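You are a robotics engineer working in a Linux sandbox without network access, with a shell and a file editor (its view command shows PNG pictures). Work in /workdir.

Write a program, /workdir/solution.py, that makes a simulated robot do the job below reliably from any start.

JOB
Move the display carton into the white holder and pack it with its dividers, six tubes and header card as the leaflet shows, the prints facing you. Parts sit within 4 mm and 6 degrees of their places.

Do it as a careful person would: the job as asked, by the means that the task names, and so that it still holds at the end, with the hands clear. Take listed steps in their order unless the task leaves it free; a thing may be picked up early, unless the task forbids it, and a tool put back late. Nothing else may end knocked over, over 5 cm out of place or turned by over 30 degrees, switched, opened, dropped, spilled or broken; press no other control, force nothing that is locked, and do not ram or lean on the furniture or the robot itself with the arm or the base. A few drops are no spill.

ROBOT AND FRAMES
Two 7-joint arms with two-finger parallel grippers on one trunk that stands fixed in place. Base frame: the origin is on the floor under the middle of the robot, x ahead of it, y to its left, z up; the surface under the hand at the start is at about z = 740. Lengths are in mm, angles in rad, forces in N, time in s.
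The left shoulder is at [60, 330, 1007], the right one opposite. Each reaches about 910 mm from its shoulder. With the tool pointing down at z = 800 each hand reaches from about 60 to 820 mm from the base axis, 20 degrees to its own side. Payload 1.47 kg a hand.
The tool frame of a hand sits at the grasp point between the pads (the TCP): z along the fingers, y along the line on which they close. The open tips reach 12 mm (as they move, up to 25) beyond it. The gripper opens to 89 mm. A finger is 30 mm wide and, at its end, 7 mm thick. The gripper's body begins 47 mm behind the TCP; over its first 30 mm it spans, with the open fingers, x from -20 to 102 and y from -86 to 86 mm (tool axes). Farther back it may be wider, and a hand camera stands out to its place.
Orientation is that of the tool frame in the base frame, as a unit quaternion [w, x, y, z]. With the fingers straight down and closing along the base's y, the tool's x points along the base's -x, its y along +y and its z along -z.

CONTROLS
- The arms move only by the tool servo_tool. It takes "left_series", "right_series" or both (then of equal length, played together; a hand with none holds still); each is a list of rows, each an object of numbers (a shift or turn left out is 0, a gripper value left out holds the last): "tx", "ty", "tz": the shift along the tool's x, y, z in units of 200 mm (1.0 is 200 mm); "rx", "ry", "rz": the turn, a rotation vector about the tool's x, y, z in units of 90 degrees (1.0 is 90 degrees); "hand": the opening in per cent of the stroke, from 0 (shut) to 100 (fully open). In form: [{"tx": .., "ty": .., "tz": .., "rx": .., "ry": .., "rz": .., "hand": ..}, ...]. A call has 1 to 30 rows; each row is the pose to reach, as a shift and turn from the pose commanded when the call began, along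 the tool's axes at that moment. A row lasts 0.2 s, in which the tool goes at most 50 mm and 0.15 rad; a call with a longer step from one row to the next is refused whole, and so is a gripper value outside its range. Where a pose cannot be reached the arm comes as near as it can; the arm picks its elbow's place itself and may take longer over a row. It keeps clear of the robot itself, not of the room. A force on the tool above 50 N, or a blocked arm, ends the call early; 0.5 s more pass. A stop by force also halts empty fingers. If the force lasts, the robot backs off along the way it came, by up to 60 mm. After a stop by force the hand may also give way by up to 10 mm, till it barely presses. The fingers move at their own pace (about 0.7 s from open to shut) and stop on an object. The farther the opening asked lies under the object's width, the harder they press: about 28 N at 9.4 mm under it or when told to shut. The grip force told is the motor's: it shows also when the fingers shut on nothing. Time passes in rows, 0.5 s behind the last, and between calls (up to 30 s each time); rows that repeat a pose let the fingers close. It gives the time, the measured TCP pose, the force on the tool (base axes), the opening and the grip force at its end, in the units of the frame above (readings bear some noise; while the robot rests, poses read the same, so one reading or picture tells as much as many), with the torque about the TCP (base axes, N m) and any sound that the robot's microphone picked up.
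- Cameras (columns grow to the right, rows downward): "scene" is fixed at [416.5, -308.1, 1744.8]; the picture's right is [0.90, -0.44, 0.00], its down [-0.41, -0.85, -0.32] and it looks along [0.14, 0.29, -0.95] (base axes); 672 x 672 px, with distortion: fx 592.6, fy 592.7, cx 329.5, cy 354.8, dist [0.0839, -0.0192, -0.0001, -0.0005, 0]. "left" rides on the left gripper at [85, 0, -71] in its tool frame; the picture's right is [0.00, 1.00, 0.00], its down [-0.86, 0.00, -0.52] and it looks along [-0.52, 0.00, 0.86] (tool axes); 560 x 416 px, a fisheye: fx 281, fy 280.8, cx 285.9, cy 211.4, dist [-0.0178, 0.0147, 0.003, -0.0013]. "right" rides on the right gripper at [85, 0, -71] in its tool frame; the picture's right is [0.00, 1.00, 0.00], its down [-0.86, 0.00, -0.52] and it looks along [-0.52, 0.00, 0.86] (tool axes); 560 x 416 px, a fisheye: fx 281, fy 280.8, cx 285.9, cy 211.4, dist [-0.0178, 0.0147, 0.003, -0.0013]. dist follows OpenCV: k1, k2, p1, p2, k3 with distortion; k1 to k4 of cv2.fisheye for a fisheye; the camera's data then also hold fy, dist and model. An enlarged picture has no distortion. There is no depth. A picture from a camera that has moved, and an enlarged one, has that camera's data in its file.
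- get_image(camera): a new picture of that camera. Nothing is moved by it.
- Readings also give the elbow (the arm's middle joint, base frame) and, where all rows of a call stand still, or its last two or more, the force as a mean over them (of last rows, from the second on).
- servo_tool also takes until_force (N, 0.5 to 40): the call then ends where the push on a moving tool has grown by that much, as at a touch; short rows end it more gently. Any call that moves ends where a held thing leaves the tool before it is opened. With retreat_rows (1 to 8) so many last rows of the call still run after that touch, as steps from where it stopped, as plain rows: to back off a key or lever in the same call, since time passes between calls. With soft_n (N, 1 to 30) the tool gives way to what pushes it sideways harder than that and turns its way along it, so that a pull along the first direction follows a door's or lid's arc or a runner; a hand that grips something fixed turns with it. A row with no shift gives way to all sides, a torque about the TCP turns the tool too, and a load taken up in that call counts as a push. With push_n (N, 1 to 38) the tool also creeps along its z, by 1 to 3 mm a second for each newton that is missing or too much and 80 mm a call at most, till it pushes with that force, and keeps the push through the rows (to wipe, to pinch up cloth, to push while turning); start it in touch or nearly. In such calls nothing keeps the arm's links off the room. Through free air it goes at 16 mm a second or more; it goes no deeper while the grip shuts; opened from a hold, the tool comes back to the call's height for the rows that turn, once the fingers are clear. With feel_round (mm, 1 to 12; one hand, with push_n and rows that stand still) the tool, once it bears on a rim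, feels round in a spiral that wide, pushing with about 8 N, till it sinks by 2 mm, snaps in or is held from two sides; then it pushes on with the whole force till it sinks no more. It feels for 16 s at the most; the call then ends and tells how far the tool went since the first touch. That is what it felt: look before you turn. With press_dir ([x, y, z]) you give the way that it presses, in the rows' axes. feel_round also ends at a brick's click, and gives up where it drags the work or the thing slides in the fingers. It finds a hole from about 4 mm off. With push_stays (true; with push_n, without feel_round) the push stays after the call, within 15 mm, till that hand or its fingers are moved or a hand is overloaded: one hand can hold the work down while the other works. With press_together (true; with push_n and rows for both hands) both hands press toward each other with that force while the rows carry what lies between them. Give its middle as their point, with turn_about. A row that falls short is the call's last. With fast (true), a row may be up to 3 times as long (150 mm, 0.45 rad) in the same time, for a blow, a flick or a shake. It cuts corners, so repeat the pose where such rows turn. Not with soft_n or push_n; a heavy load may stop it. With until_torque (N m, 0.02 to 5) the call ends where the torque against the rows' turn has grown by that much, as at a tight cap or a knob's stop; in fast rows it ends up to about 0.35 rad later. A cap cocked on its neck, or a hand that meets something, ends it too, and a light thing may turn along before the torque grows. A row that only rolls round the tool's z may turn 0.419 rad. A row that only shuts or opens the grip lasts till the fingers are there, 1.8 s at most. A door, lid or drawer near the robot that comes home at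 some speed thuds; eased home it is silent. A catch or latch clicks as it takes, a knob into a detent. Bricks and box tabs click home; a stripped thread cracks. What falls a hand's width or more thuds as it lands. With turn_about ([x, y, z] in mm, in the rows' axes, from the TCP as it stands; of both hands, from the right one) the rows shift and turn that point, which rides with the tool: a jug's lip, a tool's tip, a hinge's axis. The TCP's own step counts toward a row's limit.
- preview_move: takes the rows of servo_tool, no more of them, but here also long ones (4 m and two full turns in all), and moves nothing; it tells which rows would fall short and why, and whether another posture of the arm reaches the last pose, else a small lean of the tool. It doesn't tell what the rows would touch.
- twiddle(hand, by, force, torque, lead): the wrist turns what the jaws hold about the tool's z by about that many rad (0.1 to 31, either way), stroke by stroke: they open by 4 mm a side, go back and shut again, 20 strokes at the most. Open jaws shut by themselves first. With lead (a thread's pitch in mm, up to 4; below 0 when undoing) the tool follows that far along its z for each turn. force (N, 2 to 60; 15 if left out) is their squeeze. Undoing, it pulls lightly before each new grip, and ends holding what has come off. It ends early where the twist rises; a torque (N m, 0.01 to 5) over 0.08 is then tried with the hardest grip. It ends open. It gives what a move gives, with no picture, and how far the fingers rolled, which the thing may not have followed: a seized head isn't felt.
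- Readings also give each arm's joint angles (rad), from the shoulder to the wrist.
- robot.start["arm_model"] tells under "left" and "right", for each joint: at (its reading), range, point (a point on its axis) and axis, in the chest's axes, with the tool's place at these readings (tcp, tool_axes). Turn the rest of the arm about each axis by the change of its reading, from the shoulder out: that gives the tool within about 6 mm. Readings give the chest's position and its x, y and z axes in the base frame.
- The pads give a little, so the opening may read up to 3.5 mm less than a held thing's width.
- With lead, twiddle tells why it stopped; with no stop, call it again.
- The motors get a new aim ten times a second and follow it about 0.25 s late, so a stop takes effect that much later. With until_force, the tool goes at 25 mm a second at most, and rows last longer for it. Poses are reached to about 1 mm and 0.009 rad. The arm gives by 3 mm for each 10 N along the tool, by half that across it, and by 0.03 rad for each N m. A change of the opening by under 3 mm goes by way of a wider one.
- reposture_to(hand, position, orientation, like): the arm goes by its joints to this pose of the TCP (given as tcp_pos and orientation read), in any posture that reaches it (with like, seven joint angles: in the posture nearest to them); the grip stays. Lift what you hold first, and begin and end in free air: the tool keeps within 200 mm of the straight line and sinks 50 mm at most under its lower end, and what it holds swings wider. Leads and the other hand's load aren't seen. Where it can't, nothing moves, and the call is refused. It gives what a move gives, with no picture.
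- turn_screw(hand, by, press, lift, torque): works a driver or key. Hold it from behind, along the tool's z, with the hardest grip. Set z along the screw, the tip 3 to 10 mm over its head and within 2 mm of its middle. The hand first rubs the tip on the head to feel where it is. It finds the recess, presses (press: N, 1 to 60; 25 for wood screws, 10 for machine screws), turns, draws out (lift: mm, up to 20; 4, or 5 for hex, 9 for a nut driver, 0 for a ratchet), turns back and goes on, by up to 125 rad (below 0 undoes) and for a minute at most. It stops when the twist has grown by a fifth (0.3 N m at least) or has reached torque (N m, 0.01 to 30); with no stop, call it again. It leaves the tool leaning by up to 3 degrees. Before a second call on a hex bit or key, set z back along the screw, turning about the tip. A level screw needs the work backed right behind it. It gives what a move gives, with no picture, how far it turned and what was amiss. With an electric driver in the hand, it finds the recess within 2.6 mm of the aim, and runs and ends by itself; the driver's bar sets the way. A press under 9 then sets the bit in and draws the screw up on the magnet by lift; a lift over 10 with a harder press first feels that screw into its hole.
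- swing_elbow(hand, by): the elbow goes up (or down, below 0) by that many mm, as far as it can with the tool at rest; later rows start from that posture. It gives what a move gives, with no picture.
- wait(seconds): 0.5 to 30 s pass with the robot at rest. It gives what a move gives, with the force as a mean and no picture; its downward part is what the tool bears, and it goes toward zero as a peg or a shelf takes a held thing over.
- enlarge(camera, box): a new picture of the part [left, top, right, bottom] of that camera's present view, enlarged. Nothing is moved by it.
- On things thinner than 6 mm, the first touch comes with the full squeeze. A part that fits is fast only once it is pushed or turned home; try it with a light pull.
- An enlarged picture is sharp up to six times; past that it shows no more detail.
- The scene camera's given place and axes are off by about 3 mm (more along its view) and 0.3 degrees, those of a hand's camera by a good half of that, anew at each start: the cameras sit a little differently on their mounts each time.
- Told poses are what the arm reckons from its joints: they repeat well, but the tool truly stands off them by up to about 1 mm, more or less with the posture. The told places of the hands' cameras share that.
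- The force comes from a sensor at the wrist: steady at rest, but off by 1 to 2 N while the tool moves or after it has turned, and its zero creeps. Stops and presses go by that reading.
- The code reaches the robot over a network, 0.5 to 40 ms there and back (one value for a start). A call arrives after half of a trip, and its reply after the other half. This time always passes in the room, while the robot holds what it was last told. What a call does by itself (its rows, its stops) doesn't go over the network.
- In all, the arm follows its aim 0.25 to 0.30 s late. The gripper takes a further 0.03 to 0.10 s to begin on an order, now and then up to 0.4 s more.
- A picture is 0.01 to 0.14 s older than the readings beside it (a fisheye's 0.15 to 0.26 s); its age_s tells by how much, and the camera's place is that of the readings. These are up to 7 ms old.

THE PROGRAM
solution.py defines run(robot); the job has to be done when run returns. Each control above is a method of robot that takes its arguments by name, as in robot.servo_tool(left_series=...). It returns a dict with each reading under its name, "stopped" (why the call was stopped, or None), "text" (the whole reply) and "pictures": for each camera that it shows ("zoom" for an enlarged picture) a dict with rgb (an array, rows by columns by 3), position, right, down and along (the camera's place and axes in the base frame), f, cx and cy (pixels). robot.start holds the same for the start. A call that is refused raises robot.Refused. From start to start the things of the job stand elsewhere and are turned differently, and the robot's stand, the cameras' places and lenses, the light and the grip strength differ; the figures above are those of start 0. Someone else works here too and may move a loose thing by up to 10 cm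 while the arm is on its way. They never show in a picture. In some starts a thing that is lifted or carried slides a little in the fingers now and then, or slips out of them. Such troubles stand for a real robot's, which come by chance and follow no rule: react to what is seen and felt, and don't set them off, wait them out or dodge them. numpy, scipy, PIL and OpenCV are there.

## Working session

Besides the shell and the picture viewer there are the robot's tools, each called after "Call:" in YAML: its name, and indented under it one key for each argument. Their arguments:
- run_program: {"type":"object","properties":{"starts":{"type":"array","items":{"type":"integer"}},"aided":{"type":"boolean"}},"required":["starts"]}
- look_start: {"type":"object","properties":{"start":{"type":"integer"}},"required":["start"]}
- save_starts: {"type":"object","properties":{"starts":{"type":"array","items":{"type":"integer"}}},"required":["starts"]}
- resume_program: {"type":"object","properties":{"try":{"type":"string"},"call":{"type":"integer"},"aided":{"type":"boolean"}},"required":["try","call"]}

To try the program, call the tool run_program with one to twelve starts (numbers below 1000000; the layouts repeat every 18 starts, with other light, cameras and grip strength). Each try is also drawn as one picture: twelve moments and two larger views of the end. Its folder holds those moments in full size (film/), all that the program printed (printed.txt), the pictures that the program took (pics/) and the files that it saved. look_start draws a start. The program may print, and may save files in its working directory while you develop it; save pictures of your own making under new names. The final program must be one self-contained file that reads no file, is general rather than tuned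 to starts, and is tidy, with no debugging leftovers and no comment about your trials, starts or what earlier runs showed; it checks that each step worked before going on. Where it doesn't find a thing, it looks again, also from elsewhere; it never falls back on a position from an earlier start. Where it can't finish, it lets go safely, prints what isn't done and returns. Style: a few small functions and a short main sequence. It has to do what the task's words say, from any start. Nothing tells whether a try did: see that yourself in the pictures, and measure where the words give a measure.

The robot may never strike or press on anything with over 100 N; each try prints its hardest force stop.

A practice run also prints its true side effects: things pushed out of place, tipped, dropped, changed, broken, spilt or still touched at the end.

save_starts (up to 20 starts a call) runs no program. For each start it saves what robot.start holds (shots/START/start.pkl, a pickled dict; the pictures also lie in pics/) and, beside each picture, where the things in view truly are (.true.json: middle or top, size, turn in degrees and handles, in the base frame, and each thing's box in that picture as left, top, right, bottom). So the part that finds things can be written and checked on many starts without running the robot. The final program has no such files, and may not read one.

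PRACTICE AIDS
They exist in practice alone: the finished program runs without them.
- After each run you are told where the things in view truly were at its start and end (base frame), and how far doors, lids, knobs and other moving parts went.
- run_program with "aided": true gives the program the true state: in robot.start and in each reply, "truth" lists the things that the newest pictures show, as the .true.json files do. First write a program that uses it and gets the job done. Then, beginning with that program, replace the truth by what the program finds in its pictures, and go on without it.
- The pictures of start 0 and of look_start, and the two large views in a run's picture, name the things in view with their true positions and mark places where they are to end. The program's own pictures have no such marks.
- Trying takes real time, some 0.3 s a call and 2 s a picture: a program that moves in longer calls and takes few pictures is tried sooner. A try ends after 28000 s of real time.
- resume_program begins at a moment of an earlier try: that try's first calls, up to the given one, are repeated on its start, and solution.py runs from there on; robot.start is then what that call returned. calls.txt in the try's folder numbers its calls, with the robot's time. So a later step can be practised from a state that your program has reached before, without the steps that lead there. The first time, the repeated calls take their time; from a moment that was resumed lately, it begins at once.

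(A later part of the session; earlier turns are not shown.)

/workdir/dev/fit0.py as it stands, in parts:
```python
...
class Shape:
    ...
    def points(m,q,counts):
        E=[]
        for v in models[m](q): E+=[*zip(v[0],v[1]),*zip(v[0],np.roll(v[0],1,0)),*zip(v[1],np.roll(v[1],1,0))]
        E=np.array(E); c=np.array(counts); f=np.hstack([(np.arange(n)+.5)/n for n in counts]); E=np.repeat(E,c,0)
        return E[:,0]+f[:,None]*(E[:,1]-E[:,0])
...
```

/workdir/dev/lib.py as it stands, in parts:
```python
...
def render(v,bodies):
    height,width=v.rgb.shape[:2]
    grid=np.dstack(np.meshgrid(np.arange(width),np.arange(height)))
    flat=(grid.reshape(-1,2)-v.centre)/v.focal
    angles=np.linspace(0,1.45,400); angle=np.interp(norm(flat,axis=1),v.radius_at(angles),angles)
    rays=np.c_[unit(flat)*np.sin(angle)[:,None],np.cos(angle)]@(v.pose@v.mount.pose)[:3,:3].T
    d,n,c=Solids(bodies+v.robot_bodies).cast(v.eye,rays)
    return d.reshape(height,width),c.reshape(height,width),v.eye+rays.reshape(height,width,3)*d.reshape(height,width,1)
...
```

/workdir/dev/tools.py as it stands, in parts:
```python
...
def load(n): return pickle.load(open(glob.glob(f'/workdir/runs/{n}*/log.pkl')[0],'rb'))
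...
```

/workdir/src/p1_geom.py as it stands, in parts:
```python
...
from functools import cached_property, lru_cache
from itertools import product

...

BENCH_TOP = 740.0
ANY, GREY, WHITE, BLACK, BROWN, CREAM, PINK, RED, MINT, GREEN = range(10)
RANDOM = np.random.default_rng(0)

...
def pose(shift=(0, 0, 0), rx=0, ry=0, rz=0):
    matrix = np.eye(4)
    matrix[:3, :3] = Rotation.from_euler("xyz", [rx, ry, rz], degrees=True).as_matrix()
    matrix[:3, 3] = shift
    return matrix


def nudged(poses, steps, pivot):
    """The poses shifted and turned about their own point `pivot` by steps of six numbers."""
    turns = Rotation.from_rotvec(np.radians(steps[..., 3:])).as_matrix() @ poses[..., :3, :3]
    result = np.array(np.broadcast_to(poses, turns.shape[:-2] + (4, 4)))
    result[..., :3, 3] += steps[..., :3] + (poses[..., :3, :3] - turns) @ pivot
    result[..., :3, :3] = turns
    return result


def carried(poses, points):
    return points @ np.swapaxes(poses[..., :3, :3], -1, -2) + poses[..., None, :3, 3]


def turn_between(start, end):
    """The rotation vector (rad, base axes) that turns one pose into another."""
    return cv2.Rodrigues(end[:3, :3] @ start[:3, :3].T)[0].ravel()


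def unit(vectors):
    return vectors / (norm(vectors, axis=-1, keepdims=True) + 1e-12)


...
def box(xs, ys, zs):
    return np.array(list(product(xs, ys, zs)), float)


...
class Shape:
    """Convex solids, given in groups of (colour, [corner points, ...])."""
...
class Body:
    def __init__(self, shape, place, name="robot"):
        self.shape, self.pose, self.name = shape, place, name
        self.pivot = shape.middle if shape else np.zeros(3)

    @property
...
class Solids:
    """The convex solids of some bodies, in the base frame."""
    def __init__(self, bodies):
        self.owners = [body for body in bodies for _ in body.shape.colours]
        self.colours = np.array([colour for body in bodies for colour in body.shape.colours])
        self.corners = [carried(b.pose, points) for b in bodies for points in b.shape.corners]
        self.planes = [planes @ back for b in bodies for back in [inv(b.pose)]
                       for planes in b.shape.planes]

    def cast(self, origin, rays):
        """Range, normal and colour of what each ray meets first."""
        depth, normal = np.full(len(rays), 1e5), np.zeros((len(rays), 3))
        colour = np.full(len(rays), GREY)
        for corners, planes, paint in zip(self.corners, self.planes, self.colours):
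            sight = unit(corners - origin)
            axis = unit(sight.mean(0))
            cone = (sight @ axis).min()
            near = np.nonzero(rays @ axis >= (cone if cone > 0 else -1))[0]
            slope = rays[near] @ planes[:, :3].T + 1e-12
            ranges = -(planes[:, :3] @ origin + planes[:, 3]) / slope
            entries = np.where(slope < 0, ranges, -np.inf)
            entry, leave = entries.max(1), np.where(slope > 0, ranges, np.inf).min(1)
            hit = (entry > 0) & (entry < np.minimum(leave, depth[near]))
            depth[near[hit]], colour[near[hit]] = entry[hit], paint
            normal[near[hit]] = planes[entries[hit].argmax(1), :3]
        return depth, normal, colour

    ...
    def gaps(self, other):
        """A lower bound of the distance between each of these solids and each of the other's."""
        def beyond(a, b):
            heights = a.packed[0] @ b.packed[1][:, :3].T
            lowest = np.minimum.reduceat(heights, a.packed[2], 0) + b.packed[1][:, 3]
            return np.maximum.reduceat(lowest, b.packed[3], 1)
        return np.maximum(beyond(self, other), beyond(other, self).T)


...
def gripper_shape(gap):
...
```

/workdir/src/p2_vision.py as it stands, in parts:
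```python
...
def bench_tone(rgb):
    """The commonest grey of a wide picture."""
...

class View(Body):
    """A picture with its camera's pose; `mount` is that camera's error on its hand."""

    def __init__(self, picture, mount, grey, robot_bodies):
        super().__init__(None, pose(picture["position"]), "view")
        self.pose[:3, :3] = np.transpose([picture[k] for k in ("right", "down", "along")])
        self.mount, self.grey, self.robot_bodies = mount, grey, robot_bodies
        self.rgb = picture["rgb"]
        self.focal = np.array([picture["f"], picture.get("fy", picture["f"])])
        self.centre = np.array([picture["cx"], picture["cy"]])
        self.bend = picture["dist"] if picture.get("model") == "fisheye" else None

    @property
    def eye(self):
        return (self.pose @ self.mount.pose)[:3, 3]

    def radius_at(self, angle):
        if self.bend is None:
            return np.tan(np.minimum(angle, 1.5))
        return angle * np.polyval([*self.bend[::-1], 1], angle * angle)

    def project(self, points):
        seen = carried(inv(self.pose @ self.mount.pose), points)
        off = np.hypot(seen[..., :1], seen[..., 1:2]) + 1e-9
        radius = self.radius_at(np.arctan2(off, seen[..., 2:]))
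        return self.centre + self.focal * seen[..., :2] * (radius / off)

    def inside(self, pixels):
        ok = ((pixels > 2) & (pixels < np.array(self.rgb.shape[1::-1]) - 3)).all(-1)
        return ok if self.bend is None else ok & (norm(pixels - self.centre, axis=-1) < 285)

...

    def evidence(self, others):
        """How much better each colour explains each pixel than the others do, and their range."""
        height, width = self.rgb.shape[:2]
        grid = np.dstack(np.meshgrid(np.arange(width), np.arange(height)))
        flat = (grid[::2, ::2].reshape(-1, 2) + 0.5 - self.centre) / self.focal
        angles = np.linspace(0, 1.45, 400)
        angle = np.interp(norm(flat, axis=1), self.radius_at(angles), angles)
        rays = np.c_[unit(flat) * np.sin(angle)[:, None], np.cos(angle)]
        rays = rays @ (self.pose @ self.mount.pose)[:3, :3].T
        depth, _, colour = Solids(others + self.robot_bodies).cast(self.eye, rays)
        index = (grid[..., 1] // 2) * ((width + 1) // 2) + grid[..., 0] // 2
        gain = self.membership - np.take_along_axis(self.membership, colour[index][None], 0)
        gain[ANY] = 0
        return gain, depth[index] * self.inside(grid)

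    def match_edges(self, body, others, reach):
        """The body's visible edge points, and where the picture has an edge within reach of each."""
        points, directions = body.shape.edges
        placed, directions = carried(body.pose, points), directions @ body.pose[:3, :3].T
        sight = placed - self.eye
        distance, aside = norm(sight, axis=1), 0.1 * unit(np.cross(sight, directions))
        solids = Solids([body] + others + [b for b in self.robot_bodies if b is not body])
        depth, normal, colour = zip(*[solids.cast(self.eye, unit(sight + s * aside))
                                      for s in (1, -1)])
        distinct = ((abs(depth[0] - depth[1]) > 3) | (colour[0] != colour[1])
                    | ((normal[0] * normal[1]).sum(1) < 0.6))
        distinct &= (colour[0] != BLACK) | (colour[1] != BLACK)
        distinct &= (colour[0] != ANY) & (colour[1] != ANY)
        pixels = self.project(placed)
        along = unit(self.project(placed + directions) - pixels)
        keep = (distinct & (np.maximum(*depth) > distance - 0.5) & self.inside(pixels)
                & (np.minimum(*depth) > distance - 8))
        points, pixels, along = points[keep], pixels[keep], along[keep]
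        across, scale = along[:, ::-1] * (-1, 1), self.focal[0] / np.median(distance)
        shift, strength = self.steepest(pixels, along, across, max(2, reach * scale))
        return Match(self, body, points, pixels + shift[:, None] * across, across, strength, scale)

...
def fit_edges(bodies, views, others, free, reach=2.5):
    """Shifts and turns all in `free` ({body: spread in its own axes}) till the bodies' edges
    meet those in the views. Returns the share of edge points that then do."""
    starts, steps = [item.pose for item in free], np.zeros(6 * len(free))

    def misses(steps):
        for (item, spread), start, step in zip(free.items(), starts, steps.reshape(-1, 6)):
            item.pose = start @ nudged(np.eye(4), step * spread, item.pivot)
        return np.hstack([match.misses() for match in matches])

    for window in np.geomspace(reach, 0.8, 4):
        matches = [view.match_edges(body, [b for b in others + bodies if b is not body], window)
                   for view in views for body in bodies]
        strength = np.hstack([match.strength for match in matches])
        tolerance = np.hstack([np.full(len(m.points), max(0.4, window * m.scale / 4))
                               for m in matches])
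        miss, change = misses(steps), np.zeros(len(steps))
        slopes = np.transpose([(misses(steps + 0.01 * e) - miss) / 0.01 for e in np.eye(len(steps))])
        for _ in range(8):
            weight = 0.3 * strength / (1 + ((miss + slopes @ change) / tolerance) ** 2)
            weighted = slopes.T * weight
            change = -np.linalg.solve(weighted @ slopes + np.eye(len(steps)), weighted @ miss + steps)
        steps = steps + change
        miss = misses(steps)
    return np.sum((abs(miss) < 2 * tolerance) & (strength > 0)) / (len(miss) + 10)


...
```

```bash
cd /workdir; mkdir -p old && cp src/p1_geom.py src/p2_vision.py old/ && python - <<'E'
p='/workdir/src/p1_geom.py'; s=open(p).read()
s=s.replace('''def nudged(''','''def frame(position, axes):
    matrix = pose(position)
    matrix[:3, :3] = np.transpose(axes)
    return matrix


def lifted(place, height):
    result = place.copy()
    result[2, 3] += height
    return result


def nudged(''')
s=s.replace('''        """Range, normal and colour of what each ray meets first."""
        depth, normal = np.full(len(rays), 1e5), np.zeros((len(rays), 3))
        colour = np.full(len(rays), GREY)
        for corners, planes, paint in zip(self.corners, self.planes, self.colours):
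''','''        """Range, normal and number of the solid that each ray meets first (-1: none)."""
        depth, normal = np.full(len(rays), 1e5), np.zeros((len(rays), 3))
        solid = np.full(len(rays), -1)
        for number, (corners, planes) in enumerate(zip(self.corners, self.planes)):
''').replace("depth[near[hit]], colour[near[hit]] = entry[hit], paint","depth[near[hit]], solid[near[hit]] = entry[hit], number").replace("return depth, normal, colour","return depth, normal, solid")
s=s.replace('''        self.owners = [body for body in bodies for _ in body.shape.colours]
        self.colours = np.array([colour for body in bodies for colour in body.shape.colours])
''','''        self.bodies = bodies
        self.firsts = np.cumsum([0] + [len(body.shape.colours) for body in bodies[:-1]])
        self.colours = np.array([c for body in bodies for c in body.shape.colours] + [GREY])
''')
s=s.replace('''        """A lower bound of the distance between each of these solids and each of the other's."""''','''        """A lower bound of the distance from each of these bodies to the other's."""''')
s=s.replace('''        return np.maximum(beyond(self, other), beyond(other, self).T)''','''        gaps = np.maximum(beyond(self, other), beyond(other, self).T)
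        return np.minimum.reduceat(gaps.min(1), self.firsts)''')
s=s.replace('''    def __init__(self, shape, place, name="robot"):
        self.shape, self.pose, self.name = shape, place, name
        self.pivot = shape.middle if shape else np.zeros(3)
''','''    def __init__(self, shape, place, name="robot"):
        self.shape, self.pose, self.name = shape, place, name
        self.pivot = shape.middle if shape else LENS
''')
s=s.replace('''BENCH_TOP = 740.0
''','''BENCH_TOP = 740.0
LENS = np.array([85.0, 0, -71])
''')
open(p,'w').write(s)

p='/workdir/src/p2_vision.py'; s=open(p).read()
a=s.index('class View(Body)'); b=s.index('    def radius_at')
s=s[:a]+'''class View(Body):
    """A hand camera's picture. Its pose is the tool's; `mount` is the camera's error on the hand."""

    def __init__(self, picture, tool, mount, grey, robot_bodies):
        super().__init__(None, tool, "view")
        axes = [picture[axis] for axis in ("right", "down", "along")]
        self.on_tool = inv(tool) @ frame(picture["position"], axes)
        self.mount, self.grey, self.robot_bodies = mount, grey, robot_bodies
        self.rgb = picture["rgb"]
        self.focal = np.array([picture["f"], picture.get("fy", picture["f"])])
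        self.centre = np.array([picture["cx"], picture["cy"]])
        self.bend = picture["dist"] if picture.get("model") == "fisheye" else None

    @property
    def camera(self):
        return self.pose @ self.mount.pose @ self.on_tool

    @property
    def eye(self):
        return self.camera[:3, 3]

'''+s[b:]
s=s.replace("inv(self.pose @ self.mount.pose)","inv(self.camera)")
a=s.index('    def evidence'); b=s.index('    def match_edges')
s=s[:a]+'''    def render(self, solids):
        """For each pixel the range and the number of the solid that it should show."""
        height, width = self.rgb.shape[:2]
        grid = np.dstack(np.meshgrid(np.arange(width), np.arange(height)))
        flat = (grid[::2, ::2].reshape(-1, 2) + 0.5 - self.centre) / self.focal
        angles = np.linspace(0, 1.45, 400)
        angle = np.interp(norm(flat, axis=1), self.radius_at(angles), angles)
        rays = np.c_[unit(flat) * np.sin(angle)[:, None], np.cos(angle)] @ self.camera[:3, :3].T
        depth, _, solid = solids.cast(self.eye, rays)
        index = (grid[..., 1] // 2) * ((width + 1) // 2) + grid[..., 0] // 2
        expected = np.take_along_axis(self.membership, solids.colours[solid][index][None], 0)[0]
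        return depth[index] * self.inside(grid), solid[index], expected

    def evidence(self, others):
        """How much better each colour explains each pixel than the others do, and their range."""
        depth, _, expected = self.render(Solids(others + self.robot_bodies))
        gain = self.membership - expected
        gain[ANY] = 0
        return gain, depth

'''+s[b:]
s=s.replace('''        """For each pixel the range and the number of the solid that it should show."""''','''        """For each pixel: range and number of the solid that it should show, and how well it does."""''')
s=s.replace('''        depth, normal, colour = zip(*[solids.cast(self.eye, unit(sight + s * aside))
                                      for s in (1, -1)])
''','''        depth, normal, solid = zip(*[solids.cast(self.eye, unit(sight + s * aside))
                                     for s in (1, -1)])
        colour = solids.colours[np.array(solid)]
''')
s=s.replace('''meet those in the views. Returns the share of edge points that then do."""''','''meet those in the views. Returns the share of the first body's edge points that then do."""''')
s=s.replace('''    return np.sum((abs(miss) < 2 * tolerance) & (strength > 0)) / (len(miss) + 10)
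''','''    first = np.hstack([np.full(len(m.points), m.body is bodies[0]) for m in matches])
    return np.sum((abs(miss) < 2 * tolerance) & (strength > 0) & first) / (first.sum() + 10)


def agreement(bodies, views):
    """For each body: how well its pixels show its colours (0 to 1), and how much of it is seen."""
    total = np.zeros((2, len(bodies)))
    for view in views:
        solids = Solids(bodies + view.robot_bodies)
        depth, solid, expected = view.render(solids)
        seen = (depth > 0) & (solid >= 0)
        owner = np.searchsorted(solids.firsts, solid[seen], "right") - 1
        area = (depth[seen] / view.focal[0]) ** 2
        total += [np.bincount(owner, w, len(solids.bodies))[:len(bodies)]
                  for w in (area * expected[seen], area)]
    return {body: (good / (area + 20), area) for body, good, area in zip(bodies, *total)}
''')
open(p,'w').write(s)
E
cat > src/p3_arm.py <<'E'


# ---------------------------------------------------------------- the arms

class Mishap(Exception):
    """A step did not go as planned."""


def limb(*joints):
    """A solid round some (point, radius) pairs."""
    ball = unit(np.vstack([box(*[(-1, 1)] * 3), np.eye(3), -np.eye(3)]))
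    return Shape((ANY, [np.vstack([point + radius * ball for point, radius in joints])]))


class Arm:
    """One arm with its gripper and camera."""

    def __init__(self, robot, side):
        self.robot, self.side, self.readings = robot, side, robot.start
        self.sign = 1 if side == "left" else -1
        model = robot.start["arm_model"][side]
        chest = frame(robot.start["chest position"], robot.start["chest axes"])
        self.rest, self.limits = np.array(model["at"]), np.transpose(model["range"])
        self.points = carried(chest, np.array(model["point"]))
        self.axes = unit(model["axis"] @ chest[:3, :3].T)
        self.tool_at_rest = chest @ frame(model["tcp"], model["tool_axes"])
        low, high = carried(self.tool_at_rest, np.array([(0, 0, -205), (0, 0, -265)]))
        self.forearm = limb((self.points[3], 68), (self.points[5], 58))
        self.wrist = limb((self.points[5], 58), (low, 52), (high, 52))
        self.mount, self.grey = Body(None, np.eye(4)), None
        self.lens = View(robot.start["pictures"][side], self.tool, self.mount, None, [])

    @property
    def tool(self):
        w, x, y, z = self.readings[f"{self.side}_orientation"]
        return frame(self.readings[f"{self.side}_tcp_pos"],
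                     Rotation.from_quat([x, y, z, w]).as_matrix().T)

    @property
    def joints(self):
        return np.array(self.readings[f"{self.side}_joint angles"])

    @property
    def gap(self):
        return max(0, self.readings[f"{self.side}_finger_gap"])

    @property
    def holds(self):
        return self.gap > 0.8 and self.readings[f"{self.side}_grip_force"] > 8

    def links(self, joints):
        """How far each link stands from its place in the arm's model."""
        steps = np.tile(np.eye(4), (7, 1, 1))
        steps[:, :3, :3] = Rotation.from_rotvec(self.axes * (joints - self.rest)[:, None]).as_matrix()
        steps[:, :3, 3] = self.points - np.einsum("kij,kj->ki", steps[:, :3, :3], self.points)
        return np.array(list(accumulate(steps, np.matmul)))

    def tool_at(self, joints):
        return self.links(joints)[-1] @ self.tool_at_rest

    def solve(self, target, guess=None):
        """Joints that put the tool there, elbow up and with room to spare; None where there are none."""
        wrist = target[:3, 3] - 247 * target[:3, 2] - self.points[0]
        if norm(wrist) > 725:
            return None
        if guess is None:
            guess = np.array([-self.sign * np.arctan2(wrist[1], wrist[0]), 0.2, 0, 1.4, 0, 1.2, 0])
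            x, y, _ = target[:3, 0] @ self.tool_at(guess)[:3, :3]
            guess[6] = -self.sign * np.arctan2(y, x)
            joints = self.converge(target, guess)
            joints[6] = (joints[6] + np.pi) % (2 * np.pi) - np.pi
        else:
            joints = self.converge(target, guess.copy())
        within = (joints > self.limits[0] + 0.12) & (joints < self.limits[1] - 0.12)
        return joints if within.all() and joints[3] > 0.58 and joints[5] > 0.2 else None

    def converge(self, target, joints):
        free = [0, 1, 3, 4, 5, 6]
        for _ in range(30):
            links = self.links(joints)
            tool = links[-1] @ self.tool_at_rest
            error = np.r_[target[:3, 3] - tool[:3, 3], 300 * turn_between(tool, target)]
            if abs(error).max() < 0.3:
                return joints
            axes = np.einsum("kij,kj->ki", links[:, :3, :3], self.axes)
            levers = tool[:3, 3] - carried(links, self.points[:, None])[:, 0]
            slopes = np.hstack([np.cross(axes, levers), 300 * axes])[free]
            step = np.linalg.solve(slopes @ slopes.T + 100 * np.eye(6), slopes @ error)
            joints[free] += step * min(1, 0.4 / abs(step).max())
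        return joints * np.nan

    def bodies(self, joints=None, gap=None, tool=None):
        """Gripper, forearm and wrist: as they stand, or as they would at these joints."""
        if joints is None:
            joints, gap, tool = self.joints, self.gap, self.tool
        links = self.links(joints)
        tool = links[-1] @ self.tool_at_rest if tool is None else tool
        return [Body(gripper_shape(round(gap)), tool), Body(self.forearm, links[3]),
                Body(self.wrist, links[5])]

    def climb(self, joints, height):
        """Waypoints up to that height: straight up as far as the arm reaches, then by the shoulder."""
        rungs = [joints]
        for _ in range(8):
            tool = self.tool_at(rungs[-1])
            step = min(55, height - tool[2, 3])
            if step > 10:
                straight = self.solve(lifted(tool, step), rungs[-1])
                rungs.append(rungs[-1] - np.eye(7)[1] * step / 600 if straight is None else straight)
        return rungs[:2] + rungs[2:][-1:]

    def route(self, end, obstacles, load):
        """The lowest way to these joints that keeps the arm and its load well off the obstacles."""
        solids, in_hand = Solids(obstacles), load and inv(self.tool) @ load.pose
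        routes = []
        for height in (0, 900, 950, 1000, 1050, 1100, 1170):
            corners = self.climb(self.joints, height) + self.climb(end, height)[::-1]
            gaps = []
            for a, b in zip(corners, corners[1:]):
                count = int(norm((b - a) * (700, 700, 500, 500, 300, 300, 130)) / 18) + 1
                for joints in np.linspace(a, b, count + 1)[1:]:
                    moving = self.bodies(joints, self.gap)
                    moving += [Body(load.shape, moving[0].pose @ in_hand)] if load else []
                    gaps.append(solids.gaps(Solids(moving)).min())
            crowding = np.sum(np.maximum(0, 30 - np.array(gaps)) ** 2) + 1e5 * (min(gaps) < 2)
            routes.append((crowding + 30 * len(routes), corners))
            if min(cost for cost, _ in routes) < 30 * len(routes):
                break
        cost, corners = min(routes, key=lambda route: route[0])
        if cost > 1e5:
            raise Mishap("no clear way")
        return corners

    def call(self, control, **arguments):
        try:
            reply = getattr(self.robot, control)(**arguments)
        except self.robot.Refused as refusal:
            raise Mishap(str(refusal)) from refusal
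        self.readings = {**self.readings, **reply}
        if reply["stopped"] and "until_force" not in arguments:
            raise Mishap(reply["stopped"])
        return reply

    def travel(self, target, obstacles, load=None):
        """Goes through free air to a tool pose."""
        end = self.solve(target)
        if end is None:
            raise Mishap("out of reach")
        if abs(end - self.joints).max() < 0.06 and norm((target - self.tool)[:3, 3]) < 3:
            return
        corners = self.route(end, obstacles, load)
        stops = [joints for a, b in zip(corners, corners[1:])
                 for joints in np.linspace(a, b, int(abs(b - a)[:6].max() / 0.9) + 2)[1:]]
        for joints in stops:
            tool = target if joints is stops[-1] else self.tool_at(joints)
            x, y, z, w = Rotation.from_matrix(tool[:3, :3]).as_quat().tolist()
            self.call("reposture_to", hand=self.side, position=tool[:3, 3].tolist(),
                      orientation=[w, x, y, z], like=joints.tolist())

    def slide(self, target, step=20, touch=None):
        """Goes straight to a tool pose, by `step` mm a row; with `touch` (N), till it meets something."""
        change = inv(self.tool) @ target
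        shift, turn = change[:3, 3], turn_between(np.eye(4), change)
        count = min(30, int(max(norm(shift) / step, norm(turn) / 0.06)) + 1)
        rows = np.outer(np.arange(1, count + 1) / count, np.r_[shift / 200, turn * 2 / np.pi])
        rows = [dict(zip(("tx", "ty", "tz", "rx", "ry", "rz"), row)) for row in rows.tolist()]
        self.call("servo_tool", **{f"{self.side}_series": rows},
                  **({"until_force": touch} if touch else {}))

    def open_to(self, gap):
        if abs(gap - self.gap) > 3 or gap == 0:
            self.call("servo_tool", **{f"{self.side}_series": [{"hand": min(100, gap / 0.888)}] * 2})

    def look(self, robot_bodies, focus=None, radius=0):
        """A wide view, or an enlarged one round a point; None if the camera does not face it."""
        if focus is None:
            picture = self.call("get_image", camera=self.side)["pictures"][self.side]
            self.grey = bench_tone(picture["rgb"]) if self.grey is None else self.grey
        else:
            self.lens.pose = self.tool
            middle, size = self.lens.project(focus)[0], np.array(self.lens.rgb.shape[1::-1])
            if not self.lens.inside(middle):
                return None
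            half = np.clip(self.lens.focal[0] * radius / norm(focus - self.lens.eye), 40, 170)
            middle = np.clip(middle, half, size - 1 - half)
            corners = np.r_[middle - half, middle + half].astype(int).tolist()
            picture = self.call("enlarge", camera=self.side, box=corners)["pictures"]["zoom"]
        return View(picture, self.tool, self.mount, self.grey, robot_bodies)

    def station(self, eye, focus, upside_down):
        """The tool pose that puts the camera at `eye`, looking at `focus` (y counts to its own side)."""
        eye, focus = (np.array([x, self.sign * y - 50, z]) for x, y, z in (eye, focus))
        sight = unit(focus - eye)
        bearing, slant = np.degrees([np.arctan2(sight[1], sight[0]), np.arccos(-sight[2])])
        turn = (pose(rx=180, rz=bearing + 180) @ pose(ry=31.2 - slant) if upside_down
                else pose(rx=180, rz=bearing) @ pose(ry=31.2 + slant))
        return pose(eye) @ turn @ pose(-LENS)
E
sed -i 's/^from itertools import product/from itertools import accumulate, product/' src/p1_geom.py; sed -n 1,14p dev/kin0.py | head -3; grep -n "sg" dev/kin0.py
```

```text
from scipy.optimize import least_squares
class Chain:
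    def __init__(s,start,h):
16:        sg=np.sign(s.a[0][2])
18:        q=np.array([sg*np.arctan2(w[1],w[0]),0.2,q3,1.4,0,1.2,0.])
20:        x=T[:3,0]; q[6]=sg*np.arctan2(x@F[:3,1],x@F[:3,0])
```

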